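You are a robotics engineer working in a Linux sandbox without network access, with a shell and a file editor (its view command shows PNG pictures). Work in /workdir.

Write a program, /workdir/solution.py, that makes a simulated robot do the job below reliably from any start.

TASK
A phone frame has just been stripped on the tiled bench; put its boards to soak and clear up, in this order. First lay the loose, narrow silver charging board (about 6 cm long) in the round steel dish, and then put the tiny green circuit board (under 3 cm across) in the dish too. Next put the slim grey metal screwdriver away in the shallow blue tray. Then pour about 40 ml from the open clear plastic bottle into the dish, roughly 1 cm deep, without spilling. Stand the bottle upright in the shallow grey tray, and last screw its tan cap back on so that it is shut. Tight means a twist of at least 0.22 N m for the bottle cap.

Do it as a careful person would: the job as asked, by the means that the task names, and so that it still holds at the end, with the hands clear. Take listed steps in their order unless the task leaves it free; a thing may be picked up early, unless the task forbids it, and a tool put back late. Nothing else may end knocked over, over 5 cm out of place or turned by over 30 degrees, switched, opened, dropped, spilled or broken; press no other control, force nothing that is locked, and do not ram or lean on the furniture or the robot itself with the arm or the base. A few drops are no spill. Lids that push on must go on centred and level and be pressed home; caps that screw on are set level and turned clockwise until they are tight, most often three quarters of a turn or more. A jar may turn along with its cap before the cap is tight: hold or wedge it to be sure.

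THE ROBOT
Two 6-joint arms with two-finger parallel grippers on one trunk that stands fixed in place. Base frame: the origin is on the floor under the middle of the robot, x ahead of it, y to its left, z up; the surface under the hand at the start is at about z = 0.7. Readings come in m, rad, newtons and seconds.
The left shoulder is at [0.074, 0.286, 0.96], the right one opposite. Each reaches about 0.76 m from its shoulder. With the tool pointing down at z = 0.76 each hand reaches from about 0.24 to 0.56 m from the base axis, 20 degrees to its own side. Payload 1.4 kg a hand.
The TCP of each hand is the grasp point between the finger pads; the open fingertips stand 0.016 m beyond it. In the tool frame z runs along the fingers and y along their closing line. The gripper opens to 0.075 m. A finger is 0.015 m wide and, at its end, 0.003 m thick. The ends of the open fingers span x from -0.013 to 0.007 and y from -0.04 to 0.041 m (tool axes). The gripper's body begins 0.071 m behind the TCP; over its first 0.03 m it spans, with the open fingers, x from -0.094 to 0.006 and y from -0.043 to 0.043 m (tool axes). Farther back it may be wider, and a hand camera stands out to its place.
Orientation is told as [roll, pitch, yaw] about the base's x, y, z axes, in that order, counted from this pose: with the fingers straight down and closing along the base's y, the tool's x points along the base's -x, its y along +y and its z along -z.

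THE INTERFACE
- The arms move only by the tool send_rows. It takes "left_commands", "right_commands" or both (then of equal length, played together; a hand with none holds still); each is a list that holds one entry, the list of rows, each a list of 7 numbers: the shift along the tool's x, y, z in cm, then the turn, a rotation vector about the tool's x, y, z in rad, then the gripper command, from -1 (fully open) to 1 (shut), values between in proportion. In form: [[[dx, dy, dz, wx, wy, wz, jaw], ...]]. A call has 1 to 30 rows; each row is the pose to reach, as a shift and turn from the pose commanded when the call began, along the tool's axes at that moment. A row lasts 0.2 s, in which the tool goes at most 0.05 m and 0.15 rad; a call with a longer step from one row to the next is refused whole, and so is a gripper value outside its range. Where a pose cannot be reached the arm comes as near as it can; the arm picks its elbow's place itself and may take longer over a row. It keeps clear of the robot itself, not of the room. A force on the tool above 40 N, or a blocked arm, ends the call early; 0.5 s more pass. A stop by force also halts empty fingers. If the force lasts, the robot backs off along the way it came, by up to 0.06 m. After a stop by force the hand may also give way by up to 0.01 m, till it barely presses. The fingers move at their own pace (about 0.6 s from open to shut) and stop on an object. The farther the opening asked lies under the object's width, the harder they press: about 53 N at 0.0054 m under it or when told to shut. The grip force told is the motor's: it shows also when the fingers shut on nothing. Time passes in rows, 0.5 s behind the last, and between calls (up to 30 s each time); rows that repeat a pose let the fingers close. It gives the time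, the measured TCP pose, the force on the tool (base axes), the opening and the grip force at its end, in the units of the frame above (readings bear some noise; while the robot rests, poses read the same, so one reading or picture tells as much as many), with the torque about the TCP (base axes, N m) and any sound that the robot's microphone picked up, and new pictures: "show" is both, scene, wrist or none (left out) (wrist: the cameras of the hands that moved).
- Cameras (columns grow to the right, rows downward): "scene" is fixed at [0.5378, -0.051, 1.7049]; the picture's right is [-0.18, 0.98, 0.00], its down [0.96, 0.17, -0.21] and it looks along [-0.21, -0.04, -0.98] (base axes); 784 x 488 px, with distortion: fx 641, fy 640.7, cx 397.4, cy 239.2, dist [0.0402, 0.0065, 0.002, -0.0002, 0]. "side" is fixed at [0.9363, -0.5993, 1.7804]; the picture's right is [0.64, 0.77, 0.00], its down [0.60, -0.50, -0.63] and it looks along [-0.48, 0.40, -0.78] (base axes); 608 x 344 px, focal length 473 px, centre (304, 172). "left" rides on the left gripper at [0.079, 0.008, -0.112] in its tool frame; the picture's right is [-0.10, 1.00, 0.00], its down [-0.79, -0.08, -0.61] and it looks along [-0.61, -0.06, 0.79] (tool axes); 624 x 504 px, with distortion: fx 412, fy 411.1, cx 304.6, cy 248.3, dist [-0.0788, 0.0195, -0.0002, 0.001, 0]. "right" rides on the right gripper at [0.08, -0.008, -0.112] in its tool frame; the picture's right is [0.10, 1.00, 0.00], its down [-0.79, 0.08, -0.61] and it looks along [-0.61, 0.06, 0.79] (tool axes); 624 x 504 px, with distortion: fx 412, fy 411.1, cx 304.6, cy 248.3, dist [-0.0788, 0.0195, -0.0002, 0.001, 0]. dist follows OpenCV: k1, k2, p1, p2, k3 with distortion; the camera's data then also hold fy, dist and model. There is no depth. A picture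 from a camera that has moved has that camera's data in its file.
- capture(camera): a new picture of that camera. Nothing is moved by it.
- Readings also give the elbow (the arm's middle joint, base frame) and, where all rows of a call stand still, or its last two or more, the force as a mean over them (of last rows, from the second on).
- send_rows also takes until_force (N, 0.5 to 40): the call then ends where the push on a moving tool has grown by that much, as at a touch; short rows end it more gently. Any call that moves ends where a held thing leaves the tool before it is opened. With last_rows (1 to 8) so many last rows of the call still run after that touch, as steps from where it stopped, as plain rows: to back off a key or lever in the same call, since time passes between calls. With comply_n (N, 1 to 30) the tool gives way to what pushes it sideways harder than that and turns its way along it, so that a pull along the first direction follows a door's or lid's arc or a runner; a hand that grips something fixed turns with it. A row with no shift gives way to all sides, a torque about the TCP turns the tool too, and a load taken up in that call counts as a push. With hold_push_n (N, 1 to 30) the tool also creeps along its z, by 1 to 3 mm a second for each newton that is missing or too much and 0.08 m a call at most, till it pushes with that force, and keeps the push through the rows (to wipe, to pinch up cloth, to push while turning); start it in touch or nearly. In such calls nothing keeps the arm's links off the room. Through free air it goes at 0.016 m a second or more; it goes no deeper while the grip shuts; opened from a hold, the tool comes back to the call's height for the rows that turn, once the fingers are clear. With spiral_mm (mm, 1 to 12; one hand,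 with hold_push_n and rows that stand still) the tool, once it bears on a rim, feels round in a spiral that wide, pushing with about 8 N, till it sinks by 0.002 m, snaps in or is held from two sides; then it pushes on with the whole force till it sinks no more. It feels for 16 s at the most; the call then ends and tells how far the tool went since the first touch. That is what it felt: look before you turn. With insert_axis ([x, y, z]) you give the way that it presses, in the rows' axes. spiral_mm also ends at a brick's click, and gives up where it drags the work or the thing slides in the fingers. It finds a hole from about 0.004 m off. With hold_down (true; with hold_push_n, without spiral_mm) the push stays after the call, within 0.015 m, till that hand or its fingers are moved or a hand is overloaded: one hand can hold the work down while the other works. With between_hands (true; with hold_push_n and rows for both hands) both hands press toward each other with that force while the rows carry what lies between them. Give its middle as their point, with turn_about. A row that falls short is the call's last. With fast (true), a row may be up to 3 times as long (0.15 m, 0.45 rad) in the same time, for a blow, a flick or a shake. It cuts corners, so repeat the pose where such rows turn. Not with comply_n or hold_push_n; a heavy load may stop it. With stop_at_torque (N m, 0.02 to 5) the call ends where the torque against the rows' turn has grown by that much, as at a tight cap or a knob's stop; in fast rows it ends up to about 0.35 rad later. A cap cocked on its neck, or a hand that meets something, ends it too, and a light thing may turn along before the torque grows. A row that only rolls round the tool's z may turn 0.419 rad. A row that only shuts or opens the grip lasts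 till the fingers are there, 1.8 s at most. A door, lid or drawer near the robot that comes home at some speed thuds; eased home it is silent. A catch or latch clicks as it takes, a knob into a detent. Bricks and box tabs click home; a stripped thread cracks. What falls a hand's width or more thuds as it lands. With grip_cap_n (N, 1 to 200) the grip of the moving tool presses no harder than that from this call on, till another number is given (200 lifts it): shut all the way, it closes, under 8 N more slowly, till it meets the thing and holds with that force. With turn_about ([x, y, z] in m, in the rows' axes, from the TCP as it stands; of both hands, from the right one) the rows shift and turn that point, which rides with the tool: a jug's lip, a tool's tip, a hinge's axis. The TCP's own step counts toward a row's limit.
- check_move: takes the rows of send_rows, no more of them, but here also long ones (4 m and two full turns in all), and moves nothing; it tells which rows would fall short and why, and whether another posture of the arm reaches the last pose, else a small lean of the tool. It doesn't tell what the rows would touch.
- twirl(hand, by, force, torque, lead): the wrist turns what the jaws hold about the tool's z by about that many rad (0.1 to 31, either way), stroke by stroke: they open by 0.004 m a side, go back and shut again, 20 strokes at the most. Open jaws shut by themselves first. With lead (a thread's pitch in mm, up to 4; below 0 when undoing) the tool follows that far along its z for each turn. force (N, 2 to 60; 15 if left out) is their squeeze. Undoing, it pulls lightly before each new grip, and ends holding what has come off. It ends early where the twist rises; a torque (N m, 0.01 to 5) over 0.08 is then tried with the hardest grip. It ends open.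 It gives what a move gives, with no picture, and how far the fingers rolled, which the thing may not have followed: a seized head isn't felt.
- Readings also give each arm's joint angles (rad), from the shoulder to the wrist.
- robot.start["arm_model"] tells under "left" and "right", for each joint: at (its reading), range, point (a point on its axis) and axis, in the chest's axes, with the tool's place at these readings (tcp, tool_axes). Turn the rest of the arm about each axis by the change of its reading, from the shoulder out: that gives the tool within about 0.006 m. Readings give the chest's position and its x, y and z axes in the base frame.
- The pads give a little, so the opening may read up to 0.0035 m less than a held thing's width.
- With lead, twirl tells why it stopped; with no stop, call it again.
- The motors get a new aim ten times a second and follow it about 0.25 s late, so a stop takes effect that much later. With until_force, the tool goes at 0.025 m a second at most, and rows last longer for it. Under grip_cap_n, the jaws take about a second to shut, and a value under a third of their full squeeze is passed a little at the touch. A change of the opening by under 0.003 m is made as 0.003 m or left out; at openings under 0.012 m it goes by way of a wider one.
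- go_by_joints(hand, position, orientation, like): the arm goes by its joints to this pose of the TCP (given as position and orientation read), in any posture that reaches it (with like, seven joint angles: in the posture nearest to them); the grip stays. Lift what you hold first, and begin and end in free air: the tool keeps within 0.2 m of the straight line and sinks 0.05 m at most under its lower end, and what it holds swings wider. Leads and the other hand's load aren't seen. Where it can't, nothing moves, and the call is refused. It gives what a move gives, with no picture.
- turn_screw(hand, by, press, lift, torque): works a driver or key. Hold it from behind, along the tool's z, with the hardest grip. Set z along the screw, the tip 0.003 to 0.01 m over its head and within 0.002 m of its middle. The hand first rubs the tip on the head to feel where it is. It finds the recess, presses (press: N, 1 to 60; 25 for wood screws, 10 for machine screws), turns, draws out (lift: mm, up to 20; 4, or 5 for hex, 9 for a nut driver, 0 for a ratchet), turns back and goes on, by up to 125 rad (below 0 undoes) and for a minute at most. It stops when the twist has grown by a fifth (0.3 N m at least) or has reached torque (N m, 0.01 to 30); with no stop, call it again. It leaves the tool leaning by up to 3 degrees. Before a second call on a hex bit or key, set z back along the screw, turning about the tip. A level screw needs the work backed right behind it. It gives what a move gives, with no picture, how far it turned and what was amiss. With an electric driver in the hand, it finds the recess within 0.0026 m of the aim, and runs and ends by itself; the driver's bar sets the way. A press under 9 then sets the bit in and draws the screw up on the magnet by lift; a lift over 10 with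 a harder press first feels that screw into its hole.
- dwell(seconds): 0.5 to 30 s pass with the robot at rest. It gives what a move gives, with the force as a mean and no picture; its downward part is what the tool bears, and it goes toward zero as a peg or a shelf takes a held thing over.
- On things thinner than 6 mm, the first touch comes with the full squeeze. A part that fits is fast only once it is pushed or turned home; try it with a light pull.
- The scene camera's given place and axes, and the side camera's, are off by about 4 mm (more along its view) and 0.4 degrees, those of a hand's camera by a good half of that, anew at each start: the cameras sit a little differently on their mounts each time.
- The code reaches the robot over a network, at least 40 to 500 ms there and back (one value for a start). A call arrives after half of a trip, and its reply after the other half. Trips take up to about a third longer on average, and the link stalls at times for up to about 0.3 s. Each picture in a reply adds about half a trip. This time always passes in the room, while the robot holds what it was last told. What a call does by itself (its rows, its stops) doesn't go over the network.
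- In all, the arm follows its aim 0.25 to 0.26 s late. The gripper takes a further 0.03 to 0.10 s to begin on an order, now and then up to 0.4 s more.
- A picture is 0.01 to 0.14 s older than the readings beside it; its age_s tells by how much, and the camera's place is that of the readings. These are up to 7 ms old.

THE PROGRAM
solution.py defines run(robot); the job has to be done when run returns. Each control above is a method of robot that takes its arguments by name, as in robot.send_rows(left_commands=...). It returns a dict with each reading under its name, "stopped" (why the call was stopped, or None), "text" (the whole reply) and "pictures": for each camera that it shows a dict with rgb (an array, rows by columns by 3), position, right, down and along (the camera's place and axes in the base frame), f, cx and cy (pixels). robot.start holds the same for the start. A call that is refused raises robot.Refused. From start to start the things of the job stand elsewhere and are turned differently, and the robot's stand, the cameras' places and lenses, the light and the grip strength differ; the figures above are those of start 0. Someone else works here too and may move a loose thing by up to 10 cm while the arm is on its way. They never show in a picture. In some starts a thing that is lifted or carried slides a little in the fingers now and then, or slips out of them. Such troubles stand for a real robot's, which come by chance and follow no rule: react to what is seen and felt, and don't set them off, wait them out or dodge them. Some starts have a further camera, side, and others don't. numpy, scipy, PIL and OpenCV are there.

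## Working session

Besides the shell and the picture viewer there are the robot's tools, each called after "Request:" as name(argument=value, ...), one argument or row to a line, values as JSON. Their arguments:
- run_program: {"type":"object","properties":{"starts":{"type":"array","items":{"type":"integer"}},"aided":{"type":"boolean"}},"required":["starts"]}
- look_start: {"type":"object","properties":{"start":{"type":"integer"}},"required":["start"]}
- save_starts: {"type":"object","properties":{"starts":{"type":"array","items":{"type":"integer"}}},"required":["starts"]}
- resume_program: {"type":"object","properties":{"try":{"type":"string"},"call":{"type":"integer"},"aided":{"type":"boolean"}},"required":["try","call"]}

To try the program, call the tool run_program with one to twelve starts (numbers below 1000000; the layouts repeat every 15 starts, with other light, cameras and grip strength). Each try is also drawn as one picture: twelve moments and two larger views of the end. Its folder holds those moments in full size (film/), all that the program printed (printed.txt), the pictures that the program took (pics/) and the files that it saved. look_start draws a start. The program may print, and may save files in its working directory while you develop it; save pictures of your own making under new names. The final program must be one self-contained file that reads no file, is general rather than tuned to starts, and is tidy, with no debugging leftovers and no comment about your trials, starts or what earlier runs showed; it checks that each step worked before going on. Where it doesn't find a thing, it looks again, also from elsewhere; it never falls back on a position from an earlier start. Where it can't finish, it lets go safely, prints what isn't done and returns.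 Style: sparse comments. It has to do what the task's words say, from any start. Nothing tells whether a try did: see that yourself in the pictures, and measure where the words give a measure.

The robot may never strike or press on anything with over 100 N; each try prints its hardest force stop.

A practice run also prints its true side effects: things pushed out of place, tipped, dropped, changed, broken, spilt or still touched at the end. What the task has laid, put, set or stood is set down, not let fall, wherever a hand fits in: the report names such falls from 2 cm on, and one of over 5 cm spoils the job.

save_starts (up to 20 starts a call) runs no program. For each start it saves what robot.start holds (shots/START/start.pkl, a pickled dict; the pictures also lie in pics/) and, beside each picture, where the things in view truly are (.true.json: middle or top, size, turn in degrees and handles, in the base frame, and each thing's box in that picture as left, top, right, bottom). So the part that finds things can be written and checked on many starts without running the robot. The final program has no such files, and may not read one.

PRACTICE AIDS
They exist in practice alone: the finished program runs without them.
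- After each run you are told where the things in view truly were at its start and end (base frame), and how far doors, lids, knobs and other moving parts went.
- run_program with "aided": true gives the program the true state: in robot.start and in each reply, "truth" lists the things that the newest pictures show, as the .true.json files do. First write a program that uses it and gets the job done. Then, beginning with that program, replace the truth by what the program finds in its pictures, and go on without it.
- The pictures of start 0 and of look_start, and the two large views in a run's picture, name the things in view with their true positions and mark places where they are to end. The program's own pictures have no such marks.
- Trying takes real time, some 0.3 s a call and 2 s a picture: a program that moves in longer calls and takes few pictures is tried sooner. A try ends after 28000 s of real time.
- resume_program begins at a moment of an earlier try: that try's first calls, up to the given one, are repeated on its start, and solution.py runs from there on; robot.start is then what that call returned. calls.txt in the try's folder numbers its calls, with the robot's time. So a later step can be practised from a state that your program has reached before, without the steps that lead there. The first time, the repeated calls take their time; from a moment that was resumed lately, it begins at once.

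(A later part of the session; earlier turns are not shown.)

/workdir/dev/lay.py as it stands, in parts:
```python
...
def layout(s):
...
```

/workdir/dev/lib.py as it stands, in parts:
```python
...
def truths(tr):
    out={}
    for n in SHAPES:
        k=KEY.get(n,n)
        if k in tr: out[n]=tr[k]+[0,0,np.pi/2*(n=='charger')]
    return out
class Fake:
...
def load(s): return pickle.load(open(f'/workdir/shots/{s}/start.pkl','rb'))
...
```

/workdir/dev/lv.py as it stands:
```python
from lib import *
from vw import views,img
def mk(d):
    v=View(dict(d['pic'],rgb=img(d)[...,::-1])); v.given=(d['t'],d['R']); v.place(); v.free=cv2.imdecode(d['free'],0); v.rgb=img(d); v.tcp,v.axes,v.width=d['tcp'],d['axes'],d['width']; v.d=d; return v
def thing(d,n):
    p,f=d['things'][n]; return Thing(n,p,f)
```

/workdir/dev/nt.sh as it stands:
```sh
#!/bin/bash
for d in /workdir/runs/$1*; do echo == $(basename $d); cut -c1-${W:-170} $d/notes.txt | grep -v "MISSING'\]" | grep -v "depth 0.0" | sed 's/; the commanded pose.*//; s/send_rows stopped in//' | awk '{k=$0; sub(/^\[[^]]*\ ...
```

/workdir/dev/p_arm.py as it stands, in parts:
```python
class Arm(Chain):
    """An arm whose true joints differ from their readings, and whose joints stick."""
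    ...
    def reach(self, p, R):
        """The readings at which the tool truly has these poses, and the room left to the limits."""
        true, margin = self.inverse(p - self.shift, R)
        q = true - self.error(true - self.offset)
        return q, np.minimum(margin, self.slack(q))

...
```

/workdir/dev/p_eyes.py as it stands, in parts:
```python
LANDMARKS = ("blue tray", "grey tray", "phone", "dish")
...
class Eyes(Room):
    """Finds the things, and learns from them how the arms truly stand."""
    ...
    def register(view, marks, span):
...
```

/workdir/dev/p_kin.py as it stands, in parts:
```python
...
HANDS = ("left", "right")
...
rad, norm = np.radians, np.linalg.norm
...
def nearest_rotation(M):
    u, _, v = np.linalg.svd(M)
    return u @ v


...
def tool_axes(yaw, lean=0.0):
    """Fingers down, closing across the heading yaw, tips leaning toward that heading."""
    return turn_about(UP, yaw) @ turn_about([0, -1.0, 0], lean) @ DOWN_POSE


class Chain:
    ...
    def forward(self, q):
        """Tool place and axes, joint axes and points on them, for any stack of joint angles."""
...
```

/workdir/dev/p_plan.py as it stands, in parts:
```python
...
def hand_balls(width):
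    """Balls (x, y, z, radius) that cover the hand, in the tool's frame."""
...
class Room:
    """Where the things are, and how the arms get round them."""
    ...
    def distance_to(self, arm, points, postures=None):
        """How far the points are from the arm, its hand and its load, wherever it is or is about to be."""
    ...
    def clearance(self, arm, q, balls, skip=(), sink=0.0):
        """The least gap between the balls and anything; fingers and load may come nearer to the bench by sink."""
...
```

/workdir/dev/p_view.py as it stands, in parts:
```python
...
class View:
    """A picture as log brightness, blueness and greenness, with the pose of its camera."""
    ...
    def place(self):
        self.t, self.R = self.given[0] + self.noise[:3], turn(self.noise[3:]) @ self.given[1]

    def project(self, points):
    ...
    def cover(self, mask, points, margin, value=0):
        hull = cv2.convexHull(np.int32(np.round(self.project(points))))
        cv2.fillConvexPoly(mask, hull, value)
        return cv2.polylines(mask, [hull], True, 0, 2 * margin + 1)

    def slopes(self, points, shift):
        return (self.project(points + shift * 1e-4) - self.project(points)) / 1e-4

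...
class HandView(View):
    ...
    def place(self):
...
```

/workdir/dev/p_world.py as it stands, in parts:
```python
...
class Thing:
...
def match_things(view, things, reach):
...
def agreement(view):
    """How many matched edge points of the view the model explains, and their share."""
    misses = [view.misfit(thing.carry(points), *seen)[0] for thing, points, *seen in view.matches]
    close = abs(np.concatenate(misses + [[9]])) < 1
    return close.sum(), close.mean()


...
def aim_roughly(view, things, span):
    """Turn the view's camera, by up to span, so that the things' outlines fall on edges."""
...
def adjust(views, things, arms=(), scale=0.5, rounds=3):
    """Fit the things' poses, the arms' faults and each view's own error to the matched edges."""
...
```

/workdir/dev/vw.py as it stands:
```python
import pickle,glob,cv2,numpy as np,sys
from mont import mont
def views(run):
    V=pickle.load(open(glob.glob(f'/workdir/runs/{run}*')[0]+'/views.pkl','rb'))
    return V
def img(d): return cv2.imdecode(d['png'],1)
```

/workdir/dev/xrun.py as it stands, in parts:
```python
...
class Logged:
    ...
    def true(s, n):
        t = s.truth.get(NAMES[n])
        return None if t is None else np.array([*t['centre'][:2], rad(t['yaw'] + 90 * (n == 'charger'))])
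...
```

```bash
cd /workdir/dev; ./nt.sh 047
```

```text
== 047_start228
[40 120s] calib [ 0.4 -0.4 -0.   0.3  2.4 -0.3] [ 0.4 -0.3 -0.3 -2.1  1.3  1.5] eye [-0.8 -2.7  2.9] [ 2.2  0.9 -1. ] noise [0.6 0.8 1.1] 16 err [-2.9  1.3] 
[42 127s] survey ['can err [16. 26.] ']
[44 132s] look left charger err [-1.5  0.7] 1.0
[49 143s] picked charger w 0.015 lean -0.0
[51 147s] held charger [ 1. -3. -1.] tilt 1 vs 0
[51 147s] look left dish err [-1.4  1.2] 
   changed mm2 1303
[62 170s] look left chip err [-3.1 -0.3] 0.0
[70 183s] picked chip w 0.0219 lean -0.0
[72 190s] held chip [6. 6. 2.] tilt 12 vs 0
[72 190s] look left dish err [-2.8 -0. ] 
   changed mm2 1225
[81 212s] look left screwdriver err [-2.5  0.3] -0.0
[86 224s] picked screwdriver w 0.0071 lean -0.0
[88 228s] held screwdriver [ 3. -1.  2.] tilt 18 vs 1
[88 228s] look left blue tray err [-3.   0.6] 1.0
   changed mm2 1960
[100 256s] bottle err [-5.9 -1. ]  dz 0.6
[103 259s] bottle err [-6.2 -0. ]  dz 0.3
[114 280s] look left dish err [-4.  -6.9] 
[116 286s] check_move None ['every row is in reach']
[117 286s] held bottle [ 4. -1. -4.] tilt 59 vs 59
[152 400s] depth 0.7 tilt 103.0 ml 3
[157 416s] depth 7.0 tilt 106.8 ml 33
[162 432s] held bottle [ 3. -1. -4.] tilt 60 vs 60
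[162 432s] depth 8.2 tilt 108.5 ml 39
[175 462s] bottle err [-3.4 -3.8]  dz 1.1
[175 462s] stood [('bottle', [0.336, -0.178, 0.78], 0, -153.0), ('grey tray', [0.34, -0.18, 0.712], 0, 108.0)]
[179 472s] look right cap err [-3.8  3.2] 
[187 487s] picked cap w 0.0317 lean 0.0
[189 492s] held cap [ 4. -1.  1.] tilt 1 vs 0
[189 492s] bottle err [-2.7  1.7]  dz 2.6
[191 494s] held cap [ 2. -1.  1.] tilt 1 vs 0
[193 498s] held cap [ 3. -1.  1.] tilt 1 vs 0
[193 498s] bottle err [-2.7  1.1]  dz 3.1
[193 498s] probe [0. 0.] missed []
[200 509s] probe [-0.4  0. ] missed [array([1.3, 0.5])]
[207 518s] held cap [ 3. -1.  2.] tilt 1 vs 1
[207 518s] seated cap-bottle [1.0, 0.0, 74.0] yaw b -153.0 c-b 124.0 tilts 1 1 [-0.7  0.  16. ]
[212 530s] held cap [3. 0. 2.] tilt 1 vs 1
[212 530s] twist 100..-100 at -100 m 0.05 z -22.8 cap-bottle [1.0, 1.0, 71.0] yaw b -159.0 c-b 291.0 tilts 1 1
[218 544s] bottle err [-2.8  0.8]  dz 3.4
[222 554s] across err [-2.4  1.1] 
[225 557s] across err [-3.2  0.6] 
[236 576s] twist -30..-105 at -102 m 0.44 z -19.9 cap-bottle [0.0, 0.0, 70.0] yaw b -160.0 c-b 219.0 tilts 0 0
[242 588s]  row 4 (right hand): the torque grew by the amount asked
[244 588s] twist -30..-105 at -37 m 0.05 z -19.6 cap-bottle [0.0, 1.0, 70.0] yaw b -161.0 c-b 214.0 tilts 0 0
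[245 590s]  row 4 (right hand): the torque grew by the amount asked
[247 590s] twist -37..-105 at -38 m -0.05 z -19.5 cap-bottle [1.0, 0.0, 70.0] yaw b -163.0 c-b 214.0 tilts 0 0
[254 604s] tight True cap-bottle [0.0, 0.0, 70.0] yaw b -159.0 c-b 215.0 tilts 0 0
== 047_start229
[3 6s] HELPED screwdriver [ 0.2    -0.0405  1.3963]
[40 114s] calib [-0.4  0.2 -0.6 -2.2 -2.  -5.3] [-0.4 -0.9 -0.6 -2.2  1.7 -3. ] eye [-1.2 -0.  -1.6] [-3.   2.8  4.2] noise [1.  1.2 1.2] 16 err [-1.  -2.7] 
[44 124s] look left charger err [ 0.3 -1.9] -1.0
[50 135s] picked charger w 0.015 lean 0.0
[52 138s] held charger [0. 2. 0.] tilt 1 vs 0
[52 138s] look left dish err [-0.2 -2.3] 
   changed mm2 1803
[63 160s] look left chip err [-0.1 -2.7] 0.0
[71 173s] picked chip w 0.0218 lean -0.0
[73 176s] held chip [ 2. 11.  1.] tilt 2 vs 0
[73 176s] look left dish err [-1.4 -2.3] 
   changed mm2 1181
[84 198s] look left screwdriver err [ 1.9 -2.5] -0.0
[90 210s] picked screwdriver w 0.0071 lean -0.0
[92 214s] held screwdriver [-2.  5.  3.] tilt 0 vs 0
[92 214s] look left blue tray err [ 0.4 -2.3] -1.0
   changed mm2 1842
[104 239s] bottle err [-5.1 -6.2]  dz -1.3
[107 243s] bottle err [-5.  -6.5]  dz -1.1
[118 262s] look left dish err [-3.7 -2.6] 
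[120 268s] check_move None ['every row is in reach']
[121 268s] held bottle [ 2.  5. -3.] tilt 59 vs 59
[156 378s] depth 3.5 tilt 103.0 ml 16
[161 394s] depth 7.2 tilt 106.7 ml 34
[166 409s] held bottle [ 1.  5. -4.] tilt 59 vs 60
[166 409s] depth 8.2 tilt 108.2 ml 39
[179 437s] bottle err [-0.7 -7. ]  dz -0.5
[179 437s] stood [('bottle', [0.374, -0.124, 0.78], 0, 70.0), ('grey tray', [0.382, -0.128, 0.712], 0, 18.0)]
[183 448s] look right cap err [-1.2  0.7] 
[188 459s] picked cap w 0.032 lean 0.0
[190 465s] held cap [2. 4. 3.] tilt 1 vs 1
[190 465s] bottle err [-0.7 -2.8]  dz 0.8
[192 467s] held cap [1. 2. 2.] tilt 2 vs 1
[194 472s] held cap [1. 2. 1.] tilt 1 vs 1
[194 472s] bottle err [-0.7 -2.2]  dz 1.2
[194 472s] probe [0. 0.] missed []
[201 480s] held cap [2. 1. 2.] tilt 1 vs 1
[201 480s] seated cap-bottle [1.0, 0.0, 76.0] yaw b 70.0 c-b 210.0 tilts 1 1 [-1.2  0.  16. ]
[206 492s] held cap [2. 3. 3.] tilt 1 vs 1
[206 492s] twist 100..-100 at -100 m 0.03 z -21.8 cap-bottle [0.0, 0.0, 71.0] yaw b 59.0 c-b 21.0 tilts 1 1
[212 505s] bottle err [-1.9 -3.1]  dz 2.1
[216 514s] across err [-1.8 -3. ] 
[219 517s] across err [-2.9 -4.1] 
[232 540s]  row 21 (right hand): the torque grew by the amount asked
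[234 540s] twist -15..-105 at -98 m 0.03 z -18.3 cap-bottle [-1.0, 0.0, 71.0] yaw b 58.0 c-b 299.0 tilts 1 1
[235 541s]  row 4 (right hand): the torque grew by the amount asked
[237 541s] twist -98..-105 at -98 m 0.06 z -18.5 cap-bottle [-1.0, 0.0, 70.0] yaw b 57.0 c-b 299.0 tilts 1 1
[244 554s] tight True cap-bottle [0.0, 0.0, 70.0] yaw b 66.0 c-b 300.0 tilts 0 0
== 047_start230
[3 7s] HELPED screwdriver [ 0.1835 -0.1635  0.    ]
[37 118s] calib [-0.3 -0.9  0.   3.3 -1.3 -2.2] [-0.1 -0.6 -0.6 -0.9  0.1  0.1] eye [-3.9 -0.3  3.8] [-0.3 -2.4  1.1] noise [0.8 0.8 0.9] 16 err [-1.4 -5.5] 
[41 131s] look left charger err [-3.1 -5.9] -1.0
[49 148s] picked charger w 0.015 lean 0.0
[51 152s] held charger [3. 7. 2.] tilt 0 vs 0
[51 152s] look left dish err [-3.4 -6.4] 
[59 169s] HELPED screwdriver [0.179  0.4785 0.    ]
[59 169s] survey ['charger err [-61.  290.5] -46.0']
   changed mm2 1128
[62 184s] look right chip err [-0.6 -2. ] 0.0
[70 200s] picked chip w 0.0218 lean -0.0
[72 204s] held chip [4. 6. 3.] tilt 22 vs 20
[72 204s] look right dish err [ 0.5 -4.9] 
   changed mm2 1197
[83 230s] look left screwdriver err [-0.5 -4.3] -0.0
[89 245s] picked screwdriver w 0.0071 lean -0.0
[91 249s] held screwdriver [2. 6. 6.] tilt 1 vs 0
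[91 249s] look left blue tray err [-3.4 -7.4] -1.0
   changed mm2 1934
[101 276s] bottle err [-4.3 -7.8]  dz -1.7
[104 281s] bottle err [-4.1 -6.5]  dz -1.8
[115 304s] look left dish err [-3.6 -9.5] 
[118 315s] check_move None ['every row is in reach']
[119 315s] held bottle [ 0.  5. -3.] tilt 60 vs 60
[154 439s] depth 5.8 tilt 103.0 ml 27
[159 457s] depth 7.8 tilt 105.1 ml 36
[164 474s] held bottle [ 1.  4. -4.] tilt 60 vs 60
[164 474s] depth 8.0 tilt 105.8 ml 38
[176 504s] bottle err [ -2.3 -11.1]  dz 0.7
[176 504s] stood [('bottle', [0.347, -0.259, 0.78], 0, 160.0), ('grey tray', [0.355, -0.263, 0.712], 0, 58.0)]
[180 516s] look right cap err [-0.9 -4.1] 
[187 531s] picked cap w 0.0323 lean -0.0
[189 536s] held cap [2. 6. 2.] tilt 0 vs 0
[189 536s] bottle err [-0.3 -6.7]  dz 0.0
[191 539s] held cap [1. 6. 2.] tilt 1 vs 1
[193 545s] held cap [1. 6. 2.] tilt 1 vs 0
[193 545s] bottle err [-1.  -5.9]  dz 1.6
[193 545s] probe [0. 0.] missed []
[200 557s] probe [0. 0.] missed [array([3.3, 0.9])]
[207 569s] probe [0. 0.] missed [array([2.5, 0.8])]
[214 581s] probe [0. 0.] missed [array([ 2.5, -0. ])]
[221 593s] probe [0. 0.] missed [array([2.8, 1.1])]
[228 603s] held cap [1. 5. 3.] tilt 1 vs 0
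[228 603s] seated cap-bottle [-1.0, 1.0, 78.0] yaw b 160.0 c-b 217.0 tilts 1 0 [-0.8 -0.  16. ]
[233 617s] held cap [1. 7. 3.] tilt 0 vs 1
[233 617s] twist 100..-100 at -100 m 0.06 z -22.3 cap-bottle [0.0, 0.0, 71.0] yaw b 156.0 c-b 22.0 tilts 0 0
[239 633s] bottle err [-1.8 -7. ]  dz 2.6
[243 645s] across err [-1.8 -7. ] 
[246 648s] across err [-2.3 -7.2] 
[259 676s]  row 20 (right hand): the torque grew by the amount asked
[261 676s] twist -15..-105 at -91 m 0.08 z -20.7 cap-bottle [0.0, 0.0, 71.0] yaw b 154.0 c-b 308.0 tilts 1 0
[262 679s]  row 4 (right hand): the torque grew by the amount asked
[264 679s] twist -91..-105 at -92 m 0.06 z -20.8 cap-bottle [1.0, 1.0, 71.0] yaw b 153.0 c-b 308.0 tilts 1 1
[271 695s] tight True cap-bottle [0.0, 0.0, 70.0] yaw b 169.0 c-b 307.0 tilts 0 0
== 047_start236
[38 109s] calib [-0.2 -0.2 -0.5  4.1 -0.2  0.1] [-0.4  0.4 -0.7  0.9 -1.4 -1.8] eye [-2.8 -0.1  4.6] [-2.2  2.  -1.3] noise [0.5 0.7 1.4] 16 err [-1.1 -1.9] 
[42 119s] look right charger err [-2.5 -2.7] -1.0
[50 133s] picked charger w 0.0151 lean 20.0
[52 136s] held charger [1. 2. 2.] tilt 2 vs 0
[52 136s] look right dish err [-2.3 -2.5] 
   changed mm2 1109
[62 160s] look left chip err [-0.8 -2. ] 1.0
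[64 163s] look left chip err [-1.  -2.3] 1.0
[70 178s] dragged ('chip', 'dish')
[74 190s] look left chip err [-1.1 -1.9] 1.0
[79 200s] picked chip w 0.022 lean -0.0
[81 204s] held chip [1. 5. 1.] tilt 20 vs 20
[81 204s] look left dish err [-0.7 -4.2] 
   changed mm2 1091
[91 226s] look left screwdriver err [ 0.1 -1.8] 3.0
[97 238s] picked screwdriver w 0.0072 lean -8.0
[99 243s] held screwdriver [-2.  3.  4.] tilt 2 vs 0
[99 243s] look left blue tray err [ 1.2 -1.9] 2.0
   changed mm2 1962
[111 271s] bottle err [-3.  -4.5]  dz 0.3
[114 274s] bottle err [-3.8 -4.9]  dz -0.3
[125 292s] look left dish err [-0.9 -4.4] 
[128 301s] check_move None ['every row is in reach']
[129 301s] held bottle [ 2.  4. -3.] tilt 59 vs 60
[134 317s] depth 0.7 tilt 90.0 ml 3
[164 412s] depth 2.7 tilt 103.0 ml 13
[169 428s] depth 7.4 tilt 106.8 ml 35
[174 444s] held bottle [ 2.  4. -4.] tilt 59 vs 60
[174 444s] depth 8.8 tilt 108.0 ml 41
[185 467s] bottle err [-2.9 -6.9]  dz -0.0
[185 467s] stood [('bottle', [0.439, -0.296, 0.78], 0, 124.0), ('grey tray', [0.444, -0.303, 0.712], 0, -81.0)]
[189 478s] look right cap err [-2.2 -2.7] 
[194 489s] picked cap w 0.0317 lean 0.0
[197 499s] held cap [1. 5. 1.] tilt 0 vs 1
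[197 499s] bottle err [-1.1 -4.7]  dz 1.8
[199 501s] held cap [0. 5. 3.] tilt 1 vs 0
[201 505s] held cap [-1.  4.  1.] tilt 1 vs 0
[201 505s] bottle err [-0.4 -4.8]  dz 0.6
[201 505s] probe [0. 0.] missed []
[206 513s] probe [-0.4  0. ] missed [array([ 1.4, -0.3])]
[213 521s] held cap [0. 4. 2.] tilt 0 vs 0
[213 521s] seated cap-bottle [1.0, 0.0, 77.0] yaw b 124.0 c-b 106.0 tilts 0 0 [-0.8  0.  16. ]
[218 534s] held cap [2. 5. 3.] tilt 0 vs 1
[218 534s] twist 100..-100 at -100 m 0.07 z -21.3 cap-bottle [1.0, 0.0, 71.0] yaw b 118.0 c-b 272.0 tilts 0 0
[224 547s] bottle err [ 0.6 -3.8]  dz 0.8
[229 561s] across err [ 0.7 -3.6] 
[232 563s] across err [ 0.6 -3.7] 
[243 584s]  row 21 (right hand): the torque grew by the amount asked
[245 584s] twist 30..-82 at -48 m 0.04 z -20.9 cap-bottle [-1.0, 1.0, 71.0] yaw b 116.0 c-b 196.0 tilts 1 1
[246 586s]  row 4 (right hand): the torque grew by the amount asked
[248 586s] twist -48..-82 at -49 m 0.08 z -21.0 cap-bottle [-1.0, 0.0, 70.0] yaw b 115.0 c-b 196.0 tilts 1 1
[255 598s] tight True cap-bottle [0.0, 0.0, 70.0] yaw b 128.0 c-b 196.0 tilts 0 0
== 047_start237
[3 7s] HELPED screwdriver [ 0.248 -0.432  0.   ]
[38 119s] calib [ 0.2  0.4 -1.   3.4  0.4 -1.2] [-0.1 -0.4 -0.6 -1.6 -0.1  0.2] eye [-1.5 -0.8  1.4] [ 2.  -2.9 -3.8] noise [1.  1.  1.1] 16 err [-2.6 -4.3] 
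[42 128s] look left charger err [-1.2 -4.9] -1.0
[47 139s] picked charger w 0.015 lean -8.0
[49 145s] held charger [5. 6. 0.] tilt 2 vs 0
[49 145s] look left dish err [-3.6 -5.6] 
[57 159s] HELPED screwdriver [ 0.2465 -0.4575  0.    ]
[57 159s] survey ['charger err [-49.5 331.5] 28.0']
   changed mm2 1052
[60 174s] look right chip err [-3.6 -1.6] 0.0
[69 192s] dragged ('chip', 'dish')
[73 207s] look right chip err [-5.2 -0.2] 0.0
[79 218s] picked chip w 0.0218 lean 0.0
[81 221s] held chip [ 2. -4.  1.] tilt 4 vs 0
[81 221s] look right dish err [-3.2 -2. ] 
   changed mm2 1084
[92 244s] look left screwdriver err [-4.6  0.5] 3.0
[100 259s] picked screwdriver w 0.0073 lean -0.0
[102 262s] held screwdriver [4. 6. 4.] tilt 100 vs 0
[102 262s] look left blue tray err [-4. -2.] 1.0
   changed mm2 1857
[113 287s] bottle err [-5.9 -6. ]  dz 1.3
[116 291s] bottle err [-5.8 -5.3]  dz 1.1
[127 311s] look left dish err [-4.4 -6.5] 
[130 320s] check_move None ['every row is in reach']
[131 320s] held bottle [ 3.  3. -5.] tilt 59 vs 60
[171 449s] depth 6.2 tilt 106.8 ml 29
[176 466s] depth 7.5 tilt 109.4 ml 35
[181 482s] held bottle [ 4.  3. -5.] tilt 59 vs 60
[181 482s] depth 8.0 tilt 110.9 ml 38
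[194 511s] bottle err [-3.4 -8.6]  dz 0.9
[194 511s] stood [('bottle', [0.3, -0.157, 0.78], 0, -83.0), ('grey tray', [0.305, -0.16, 0.712], 0, -10.0)]
[198 522s] look right cap err [-4.1 -1.3] 
[206 537s] picked cap w 0.0317 lean -0.0
[208 543s] held cap [1. 3. 1.] tilt 1 vs 0
[208 543s] bottle err [-2.1 -3.6]  dz 2.1
[210 545s] held cap [2. 4. 0.] tilt 1 vs 0
[212 550s] held cap [2. 4. 0.] tilt 0 vs 0
[212 550s] bottle err [-2.7 -4.2]  dz 2.4
[212 550s] probe [0. 0.] missed []
[219 559s] held cap [ 3.  3. -0.] tilt 0 vs 0
[219 559s] seated cap-bottle [1.0, -1.0, 77.0] yaw b -83.0 c-b 4.0 tilts 0 0 [ 1.3  0.  16. ]
[224 572s] held cap [2. 5. 1.] tilt 1 vs 1
[224 572s] twist 100..-100 at -100 m 0.04 z -21.0 cap-bottle [0.0, 1.0, 71.0] yaw b -96.0 c-b 178.0 tilts 1 1
[230 585s] bottle err [-2.8 -4. ]  dz 3.0
[234 595s] across err [-3.5 -4.1] 
[237 598s] across err [-3.7 -4.1] 
[251 617s] twist -60..-105 at -105 m 0.11 z -20.3 cap-bottle [0.0, 0.0, 71.0] yaw b -97.0 c-b 133.0 tilts 0 0
[259 634s]  row 12 (right hand): the torque grew by the amount asked
[261 634s] twist -60..-105 at -101 m 0.07 z -20.2 cap-bottle [0.0, 0.0, 71.0] yaw b -99.0 c-b 94.0 tilts 1 1
[262 636s]  row 3 (right hand): the torque grew by the amount asked
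[264 636s] twist -101..-105 at -102 m 0.04 z -20.2 cap-bottle [1.0, 1.0, 71.0] yaw b -99.0 c-b 94.0 tilts 1 1
[271 649s] tight True cap-bottle [0.0, 0.0, 70.0] yaw b -99.0 c-b 94.0 tilts 0 0
```

```bash
cd /workdir/dev; cat train.py t13.py wlooks.py ds.py lay.py; ls ../runs/*/views.pkl | wc -l; ls ../shots | wc -l
```

```text
from lib import *
import json,glob
cv2.setNumThreads(1)
CU=['blue','grey','tan','green','red','dark','bright','busy','sharp','hidden']; FE=['edge','hard']+['i_'+c for c in CU]+['a_'+c for c in CU]
ORDER=list(SHAPES); LO,HI=[.17,-.48],[.78,.5]
INIT={'blue tray':dict(i_blue=1,a_blue=-.5),'grey tray':dict(i_grey=.4,i_busy=-.5,i_blue=-1),'phone':dict(i_busy=.5,i_blue=-1,a_busy=-.3),'dish':dict(i_busy=.4,i_grey=.2,a_busy=-.3),'can':dict(i_red=1.5),'bottle':dict(i_grey=.6,i_busy=.3,a_busy=-.4),'chip':dict(i_green=1,a_green=-.5,a_busy=-.4),'charger':dict(i_busy=.5,i_grey=.3,i_dark=-.3,a_busy=-.8),'screwdriver':dict(i_busy=.4,i_dark=.4,a_busy=-.8,a_dark=-.2),'cap':dict(i_busy=-.5,i_grey=-.5,i_dark=-.3,i_blue=-1,a_busy=-.3)}
def look(w,b): return (b,{k:w.get(k,0) for k in('edge','hard')},{c:w.get('i_'+c,0) for c in CU},{c:w.get('a_'+c,0) for c in CU})
def sets():
    for s in RUNS:
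        T,arms,V=cached(s)
        for k,v in V.items():
            if k!='scene2' and not k.startswith('rbottle'): yield (s,k),T,v,(.006 if k!='side' else .014)
    for s in range(0,20):
        st=load(s); tr=layout(s%15)
        if s%15: tr['blue']=np.r_[tr['cap'][:2]+[.18,.2],-np.pi/2]
        tr['phone']=np.r_[tr['cap'][:2]+[.26,-.04],-np.pi/2]; tr['can']=np.r_[tr['cap'][:2]+[.226,.414],0]
        p=st['pictures']['scene']; v=View(p); v.rgb=p['rgb']
        for h in HANDS:
            a=Arm(Fake(st),h); x,R,A,P=a.forward(a.q)
            for seg in ((P[1],P[2]),(P[2],P[3]),(P[3],P[5]),(P[5],x),(x+R@[.079,0,-.112],x+R@[-.05,0,-.09])):
                v.cover(v.free,np.vstack([np.array(seg)+d*.05 for d in np.vstack([np.eye(3),-np.eye(3)])]),6)
        yield (s,'start'),truths(tr),v,.014
def box(v):
    g=np.moveaxis(np.mgrid[LO[0]:HI[0]:.01,LO[1]:HI[1]:.01,.7:.8],0,-1)[:,:,0]; ok=v.shows(v.project(g))
    if v.arm: ok&=norm(g-v.t,axis=2)<.4
    if ok.sum()<10: return None
    return g[ok].min(0)[:2],g[ok].max(0)[:2]
def mine(names,W):
    D={n:[] for n in names}
    for key,T,v,tol in sets():
        b=box(v)
        if b is None: continue
        for n in names:
            sh=SHAPES[n]
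            if sh.radius>.06 and v.arm and key[1][1:] not in('cal0','cal3','cal6','dish'): continue
            LOOKS[n]=look(*W[n]); free=v.without([Thing(m,T[m]) for m in ORDER[:min(ORDER.index(n),6)]])
            sc,pl=v.scores(n,*b,free)
            if len(sc)<2: continue
            pad=sh.half*sh.step; M=[v.cues(b[0]-pad,b[1]+pad,BENCH+z,sh.step,free) for z in sh.levels]; org=M[0][1][0,0]
            def feat(p):
                i,j=np.round((p[:2]-org)/sh.step).astype(int); w=np.s_[i-sh.half:i+sh.half+1,j-sh.half:j+sh.half+1]; k=sh.stamps(p[2])
                return np.mean([[(m[c][w].real*k[0]+m[c][w].imag*k[1]).sum() for c in('edge','hard')]+[(m[c][w]*k[r]).sum() for r in(2,3) for c in CU] for m,_ in M],0)
            d=norm(pl[:,:2]-T[n][:2],axis=1); ok=d<tol+(.006 if sh.levels[0]!=sh.height or n=='screwdriver' else 0)
            if ok.any():
                k=np.where(ok,sc,-99).argmax(); f=feat(pl[k])
                if f[FE.index('i_hidden')]<.2: D[n].append((1,f,key,pl[k],sc[k]))
            sc=np.where(d>max(.03,sh.radius*(1.3 if len(sh.levels)==1 else 2.2)),sc,-99)
            for _ in range(5):
                k=sc.argmax()
                if sc[k]<-90: break
                D[n].append((0,feat(pl[k]),key,pl[k],sc[k])); sc[norm(pl[:,:2]-pl[k,:2],axis=1)<.02]=-99
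    return D
def fit(rows,use=None,l1=.004,l2=.002):
    from scipy.optimize import minimize
    y=np.array([r[0] for r in rows])*2-1.; X=np.array([r[1] for r in rows]); m=np.array([use is None or f in use for f in FE]); X=np.c_[X[:,m],np.ones(len(X))]; wt=np.where(y>0,2,1.)
    def f(w):
        h=np.maximum(0,1-y*(X@w)); a=np.sqrt(w[:-1]**2+1e-4); return (wt*h**2).sum()/30+l1*a.sum()+l2*(w[:-1]**2).sum(),-2*(wt*h*y)@X/30+np.r_[l1*w[:-1]/a+2*l2*w[:-1],0]
    w=minimize(f,np.zeros(X.shape[1]),jac=True,method='L-BFGS-B').x; return dict(zip(np.array(FE)[m].tolist(),w[:-1].tolist())),w[-1]
def report(n,rows,W):
    w=np.array([W[0].get(f,0) for f in FE]); sc=np.array([r[1]@w+W[1] for r in rows]); y=np.array([r[0] for r in rows])
    print(n,'pos',y.sum(),np.sort(sc[y==1])[:6].round(2),'neg',np.sort(sc[y==0])[::-1][:6].round(2)); print('    ',{k:round(v,1) for k,v in W[0].items() if abs(v)>.12},round(W[1],2)); return sc,y
if __name__=='__main__':
    names=sys.argv[2:]; tag=sys.argv[1]
    try: W,ALL=pickle.load(open(f'train{tag}.pkl','rb'))
    except FileNotFoundError: W={n:({'edge':1,**INIT[n]},0) for n in names}; ALL={n:[] for n in names}
    for it in range(int(os.environ.get('ROUNDS',1))):
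        D=mine(names,W)
        for n in names: ALL[n]=[r for r in ALL[n] if not r[0]]+D[n]; W[n]=fit(ALL[n])
        pickle.dump((W,ALL),open(f'train{tag}.pkl','wb'))
    for n in names: report(n,ALL[n],W[n])
from train import *
import wlooks
WW={}
for tag in 'AB':
  W,ALL=pickle.load(open(f'train{tag}.pkl','rb'))
  for n in W:
    rows=[r for r in ALL[n] if r[2][1]!='side']
    if n=='screwdriver':
        ch={}
        for r in ALL['charger']:
            if r[0]: ch[r[2][0]]=r[3][:2]
        rows=[r for r in rows if r[0] or r[2][0] not in ch or norm(r[3][:2]-ch[r[2][0]])>.05]
    if n in('screwdriver','charger'):
        rows=[r for r in rows if not r[0] or (r[1][FE.index('i_hidden')]<.03 and r[1][FE.index('a_hidden')]<.15 and r[2] not in[(5,'start'),(18,'start'),(19,'start'),(14,'start')])]
    Wn=fit(rows,l1=.01); Wn=fit(rows,[k for k,v in Wn[0].items() if abs(v)>.8 and 'hidden' not in k],l1=.002); report(n,rows,Wn); WW[n]=Wn
wlooks.write(WW,look)
import re
def write(W,look):
    out=[]
    for n,(w,b) in W.items():
        b,*parts=look(w,b)
        f=lambda d:'dict('+', '.join(f'{k}={round(float(v),1):g}' for k,v in d.items() if round(v,1))+')'
        out.append(f'    "{n}": ({b:.1f}, {f(parts[0])}, {f(parts[1])},\n{" "*(len(n)+9)}{f(parts[2])}),')
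    s=open('/workdir/dev/p_view.py').read()
    s=re.sub(r'#LOOKS\n.*#END\n','#LOOKS\nLOOKS = {\n'+'\n'.join(out)+'\n}\n#END\n',s,flags=re.S); open('/workdir/dev/p_view.py','w').write(s)
import pickle,glob,numpy as np
RUNS={16:'014_start16',22:'014_start22',17:'016_start17',23:'017_start23',26:'017_start26',27:'017_start27',29:'017_start29',35:'017_start35',39:'017_start39'}
N=dict(bottle='alcohol bottle',blue='blue board tray',grey='grey scrap tray',cap='bottle cap',charger='charging board',chip='small circuit board',driver='grey precision screwdriver',dish='steel alcohol dish',phone='stripped phone frame',can='empty red can')
def data(s):
    L=pickle.load(open(f'/workdir/runs/{RUNS[s]}/log.pkl','rb')); T={}
    for n,k,o in L:
        for t in o.get('truth') or []: T[t['name']]=t
    tr={k:np.array([*T[n]['centre'][:2],np.radians(T[n]['yaw'])]) for k,n in N.items() if n in T}
    if 'blue' not in tr: tr['blue']=np.array([*(tr['cap'][:2]+[.18,.2]),-np.pi/2])
    tr.setdefault('phone',np.array([*(tr['cap'][:2]+[.26,-.04]),-np.pi/2])); tr.setdefault('can',np.array([*(tr['cap'][:2]+[.226,.414]),0]))
    caps=[(k['camera'],o) for n,k,o in L if n=='capture']
    return L[0][2],caps,tr
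import json,glob,numpy as np
def layout(s):
    th={}
    for k in (s,s+15):
      for f in glob.glob(f'/workdir/shots/{k}/pics/*.true.json'):
        for t in json.load(open(f))['things']: th[t['name']]=t
    N=dict(bottle='alcohol bottle',blue='blue board tray',grey='grey scrap tray',cap='bottle cap',charger='charging board',chip='small circuit board',driver='grey precision screwdriver',dish='steel alcohol dish')
    if 'blue board tray' not in th: th['blue board tray']=dict(centre=[.57,.14,.712],yaw=-90)
    return {k:np.array([*th[n]['centre'][:2],np.radians(th[n]['yaw'])]) for k,n in N.items()}
37
60
```

```bash
cd /workdir/dev; cat > t46.py <<'E'
from lv import *
ims=[]
for run,fp in (('047_start229',(.2,-.0405)),('047_start230',(.1835,-.1635)),('047_start237',(.248,-.432)),('044_start217',(.191,.0645))):
    d=views(run)[0]; v=mk(d); im=v.rgb.copy(); t=d['truth']['grey precision screwdriver']['centre']
    cv2.circle(im,tuple(np.int32(v.project(np.array([*fp,.704])))),14,(0,0,255),1); cv2.circle(im,tuple(np.int32(v.project(np.array(t)))),40,(0,255,0),1)
    ims.append(im)
cv2.imwrite('/tmp/a.png',np.vstack([np.hstack(ims[:2]),np.hstack(ims[2:])]))
E
python t46.py
```

```text
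(no output)
```

View /tmp/a.png

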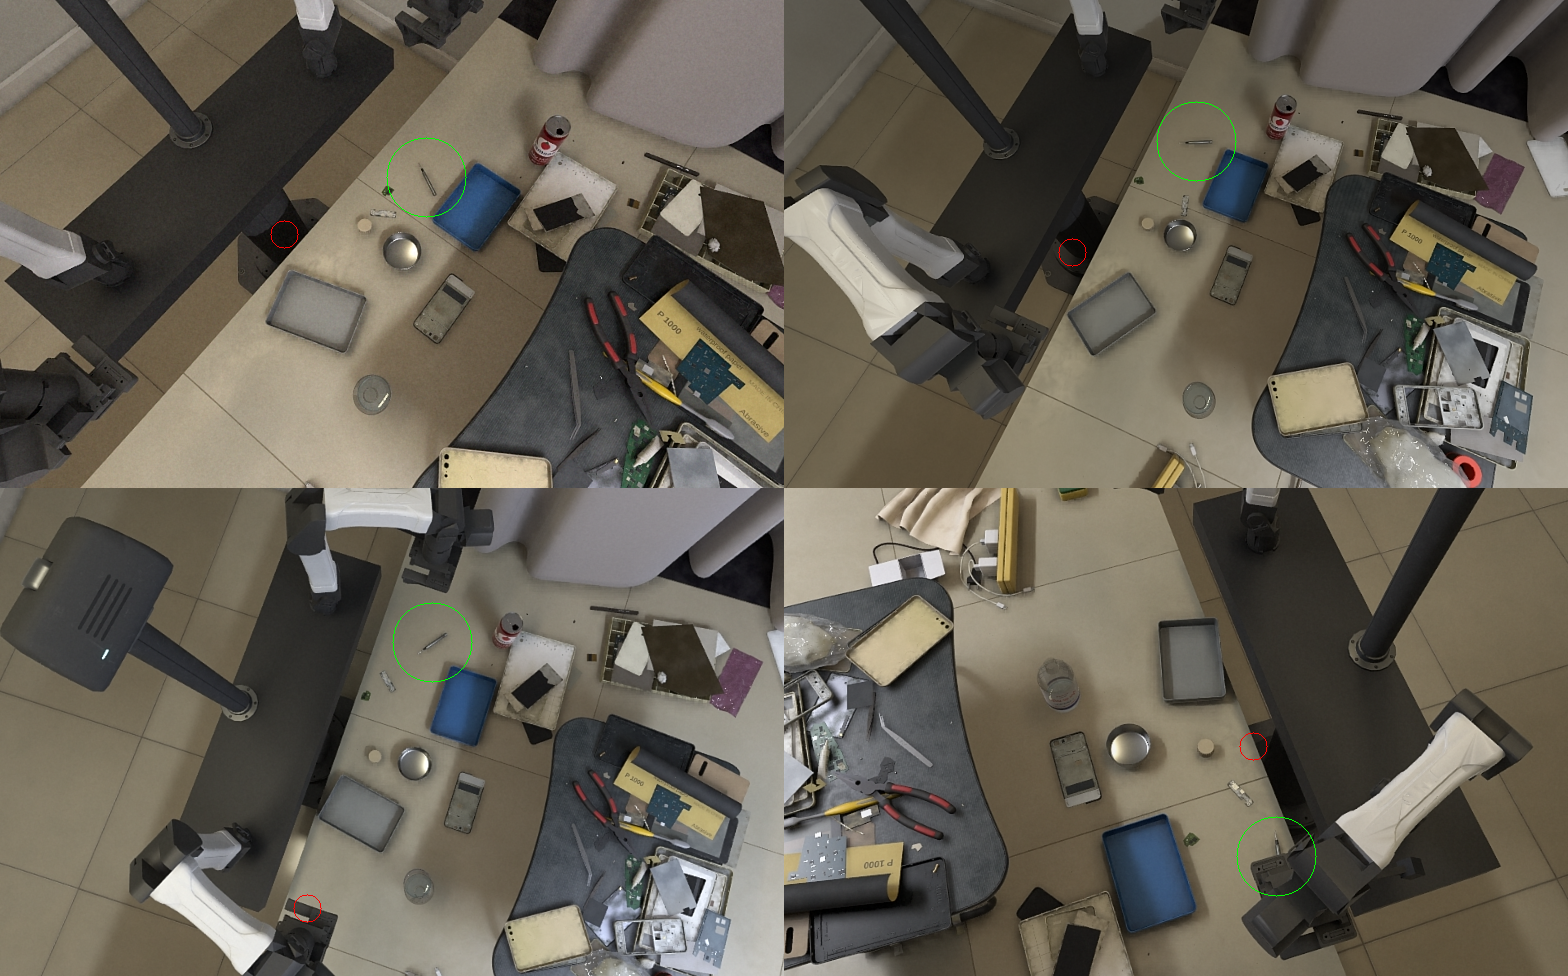

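```bash
cd /workdir/dev; cat > t47.py <<'E'
from lib import *
import glob,json
out=[]
for s in list(range(20))+list(range(100,140)):
    st=load(s); p=st['pictures']['scene']; out.append((s,s%15,*np.round(p['position'],2),round(p['f']),p['rgb'].shape[1],'side' in st['pictures']))
P=np.array([o[2:5] for o in out]); print(P.min(0),P.max(0),np.percentile(P,[10,50,90],axis=0)); print(sorted(set(o[6] for o in out)),min(o[5] for o in out),max(o[5] for o in out),np.mean([o[-1] for o in out]))
print([tuple(map(float,o[2:5])) for o in sorted(out,key=lambda o:o[2])[:14]])
L={n:np.array([layout(s)[n][:2] for s in range(15)]) for n in layout(0)}
for n,v in L.items(): print(n,v.min(0),v.max(0))
E
python t47.py
```

```text
[-0.04 -0.34  1.64] [0.8  0.45 2.14] [[ 0.108 -0.263  1.679]
 [ 0.575 -0.115  1.875]
 [ 0.701  0.151  2.091]]
[784] 366 659 1.0
[(-0.04, 0.04, 2.0), (0.04, -0.21, 1.72), (0.04, -0.12, 1.74), (0.06, -0.03, 2.02), (0.07, -0.04, 1.66), (0.09, -0.17, 2.01), (0.11, -0.07, 1.76), (0.13, -0.21, 2.02), (0.15, -0.26, 2.01), (0.19, -0.06, 1.76), (0.28, -0.07, 1.73), (0.3, 0.45, 2.09), (0.32, 0.37, 2.08), (0.39, -0.08, 1.69)]
bottle [ 0.495 -0.363] [ 0.69  -0.159]
blue [0.47  0.061] [0.62 0.29]
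grey [ 0.256 -0.303] [ 0.444 -0.047]
cap [ 0.29 -0.06] [0.44 0.09]
charger [ 0.252 -0.003] [0.422 0.194]
chip [0.213 0.096] [0.529 0.334]
driver [0.227 0.135] [0.497 0.378]
dish [ 0.395 -0.134] [0.529 0.097]
```

```bash
cd /workdir/dev; cat > t48.py <<'E'
from lib import *
S=list(range(20))+list(range(100,140))
L=[layout(s) for s in range(15)]
pts=np.array([np.r_[l[n][:2],.7] for l in L for n in('charger','chip','driver','cap','grey','bottle')])
res=[];hid={}
for s in S:
    st=load(s); J=Room(Fake(st)); p=st['pictures']['scene']; v=View(p)
    res.append(np.median(norm(v.slopes(pts,np.array([0,1.,0])),axis=1))/1000)
    rays=np.linspace(pts,v.t,60)
    for a in J.arms:
        sg=np.sign(a.base[1])
        for name,(d,yaw,lean) in dict(now=([.19,.1*sg,1],0,0),low=([.2,.12*sg,.92],30*sg,0),side=([.12,.16*sg,.98],50*sg,0),side2=([.1,.17*sg,1.0],20*sg,0),side3=([.14,.15*sg,.95],0,0),inner=([.12,-.2*sg,1.0],-60*sg,0),inner2=([.1,-.18*sg,.95],-60*sg,0)).items():
            P,R=a.base+d,tool_axes(rad(yaw),rad(lean)); q,m=a.reach(P,R)
            J.parked=set(J.arms); c=J.clearance(a,q,hand_balls(.075))
            g=J.distance_to(a,rays,[q]).min(0)
            hid.setdefault((a.hand,name),[]).append(((g<.015).mean(),m,c))
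print(np.sort(res).round(2))
for k,v in hid.items(): v=np.array(v); print(k,'mean hidden %.3f'%v[:,0].mean(),'starts>0',(v[:,0]>0).sum(),'max %.2f'%v[:,0].max(),'margin %.2f clear %.3f'%(v[:,1].min(),v[:,2].min()))
E
OMP_NUM_THREADS=1 python t48.py
```

```text
[0.34 0.35 0.35 0.37 0.37 0.38 0.39 0.39 0.39 0.4  0.41 0.41 0.41 0.41 0.41 0.41 0.41 0.42 0.43 0.43 0.44 0.44 0.44 0.44 0.45 0.45 0.45 0.45 0.46 0.46 0.46 0.46 0.46
 0.47 0.47 0.47 0.47 0.47 0.47 0.47 0.47 0.48 0.48 0.48 0.49 0.49 0.49 0.5  0.5  0.5  0.52 0.54 0.55 0.55 0.57 0.59 0.6  0.62 0.64 0.65]
('left', 'now') mean hidden 0.002 starts>0 2 max 0.09 margin 0.14 clear 0.068
('left', 'low') mean hidden 0.000 starts>0 1 max 0.02 margin 0.46 clear 0.012
('left', 'side') mean hidden 0.000 starts>0 0 max 0.00 margin 0.21 clear -0.040
('left', 'side2') mean hidden 0.000 starts>0 0 max 0.00 margin 0.13 clear -0.028
('left', 'side3') mean hidden 0.000 starts>0 0 max 0.00 margin 0.33 clear 0.018
('left', 'inner') mean hidden 0.067 starts>0 14 max 0.59 margin 0.14 clear 0.092
('left', 'inner2') mean hidden 0.045 starts>0 11 max 0.46 margin 0.33 clear 0.042
('right', 'now') mean hidden 0.000 starts>0 0 max 0.00 margin 0.14 clear 0.088
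('right', 'low') mean hidden 0.000 starts>0 0 max 0.00 margin 0.46 clear 0.063
('right', 'side') mean hidden 0.000 starts>0 0 max 0.00 margin 0.21 clear 0.054
('right', 'side2') mean hidden 0.000 starts>0 0 max 0.00 margin 0.13 clear 0.086
('right', 'side3') mean hidden 0.000 starts>0 0 max 0.00 margin 0.33 clear 0.075
('right', 'inner') mean hidden 0.047 starts>0 10 max 0.51 margin 0.14 clear 0.092
('right', 'inner2') mean hidden 0.022 starts>0 10 max 0.33 margin 0.33 clear 0.042
```

```bash
cd /workdir/dev; cat > mkset.py <<'E'
from lv import *
import glob,json
cv2.setNumThreads(1)
NAMES = {'bottle': 'alcohol bottle', 'blue tray': 'blue board tray', 'grey tray': 'grey scrap tray', 'cap': 'bottle cap', 'charger': 'charging board', 'chip': 'small circuit board', 'screwdriver': 'grey precision screwdriver', 'dish': 'steel alcohol dish', 'phone': 'stripped phone frame', 'can': 'empty red can'}
def lay(s):
    tr=layout(s%15)
    if s%15: tr['blue']=np.r_[tr['cap'][:2]+[.18,.2],-np.pi/2]
    tr['phone']=np.r_[tr['cap'][:2]+[.26,-.04],-np.pi/2]; tr['can']=np.r_[tr['cap'][:2]+[.226,.414],0]
    return truths(tr)
def reg(v,T):
    marks=[Thing(n,T[n]) for n in LANDMARKS]; v.spread=np.repeat([.005,rad(.45)],3)
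    aim_roughly(v,marks,rad(1.2))
    for reach in (5,3,2,2):
        match_things(v,marks,reach); adjust([v],[],scale=reach/5)
    return agreement(v)
def pack(key,v,T,gone,hand):
    return dict(key=key,png=cv2.imencode('.png',v.rgb)[1],pic=v.pic,t=v.t,R=v.R,free=cv2.imencode('.png',v.free)[1],T=T,gone=gone,hand=hand)
try: D=pickle.load(open('set.pkl','rb'))
except FileNotFoundError: D=[]
have={d['key'][0] for d in D}
for s in list(range(20))+list(range(100,140)):
    if 'shot%d'%s in have: continue
    st=load(s); T=lay(s); p=st['pictures']['scene']; v=View(p); v.rgb=p['rgb'][...,::-1].copy(); v.pic={k:x for k,x in p.items() if k!='rgb'}
    for t in json.load(open(glob.glob(f'/workdir/shots/{s}/pics/*scene.true.json')[0]))['things']:
        for n,m in NAMES.items():
            if m==t['name']: T[n]=np.array([*t['centre'][:2],rad(t['yaw']+90*(n=='charger'))])
    for h in HANDS:
        a=Arm(Fake(st),h); x,R,A,P=a.forward(a.q)
        for seg in ((P[1],P[2]),(P[2],P[3]),(P[3],P[5]),(P[5],x),(x+R@[.079,0,-.112],x+R@[-.05,0,-.09])):
            v.cover(v.free,np.vstack([np.array(seg)+d*.055 for d in np.vstack([np.eye(3),-np.eye(3)])]),4)
    g=reg(v,T); D.append(pack(('shot%d'%s,0),v,T,set(),False))
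    if g[1]<.6: print('poor',s,g)
for f in sorted(glob.glob('/workdir/runs/*/views.pkl')):
    run=f.split('/')[-2]
    if run in have: continue
    V=pickle.load(open(f,'rb')); s=int(run.split('start')[1]); last=None; ns=nh=0
    if not V or not V[0].get('truth'): continue
    for i,d in enumerate(V):
        T=lay(s); gone=set(); stale=set()
        for n,m in NAMES.items():
            if t:=d['truth'].get(m):
                T[n]=np.array([*t['centre'][:2],rad(t['yaw']+90*(n=='charger'))])
                if t['centre'][2]>{'bottle':.7795,'can':.77,'dish':.717,'cap':.7125,'blue tray':.713,'grey tray':.713,'phone':.704,'charger':.7035,'chip':.7025,'screwdriver':.7055}[n]: gone.add(n)
                if t['at']!=d['n']: stale.add(n)
        if 'bottle' in gone and d['tag']!='scene' or d.get('label'): continue
        v=mk(d); v.pic=d['pic']
        if d['tag']=='scene':
            sig=tuple(np.round(np.concatenate([T[n][:2] for n in T]),2))
            if sig==last or ns>=5 or 'cap' in gone or d['truth'].get(NAMES['bottle'],{}).get('tilt',0)>3 or d['truth'].get(NAMES['bottle'],{'centre':[0,0,0]})['centre'][2]>.785: continue
            last=sig; ns+=1; v.given=(np.array(d['pic']['position']),nearest_rotation(np.column_stack([d['pic'][k] for k in('right','down','along')]))); v.place(); g=reg(v,T)
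            if g[1]<.6: print('poor',run,d['n'],g)
        else:
            if v.R[2,2]>-.5 or nh>=22 or d['n']<38 and i%3: continue
            nh+=1
            off=[d['things'][n][0][:2]-T[n][:2] for n in LANDMARKS if n in d['things']]; off=np.median(off,0)
            if d['n']<38:
                v.spread=np.repeat([.015,.06],3)
                if not Eyes.register(v,[Thing(n,T[n]) for n in LANDMARKS],rad(8)): continue
            else: v.t=v.t-np.r_[off,0]
        e=pack((run,d['n']),v,T,gone,d['tag']!='scene'); e['stale']=stale; D.append(e)
pickle.dump(D,open('set.pkl','wb')); print(len(D),sum(d['hand'] for d in D))
E
OMP_NUM_THREADS=1 timeout 560 python mkset.py; ls -la set.pkl
```

```text
751 547
-rw-r--r-- 1 agent agent 338815581 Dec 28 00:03 set.pkl
```

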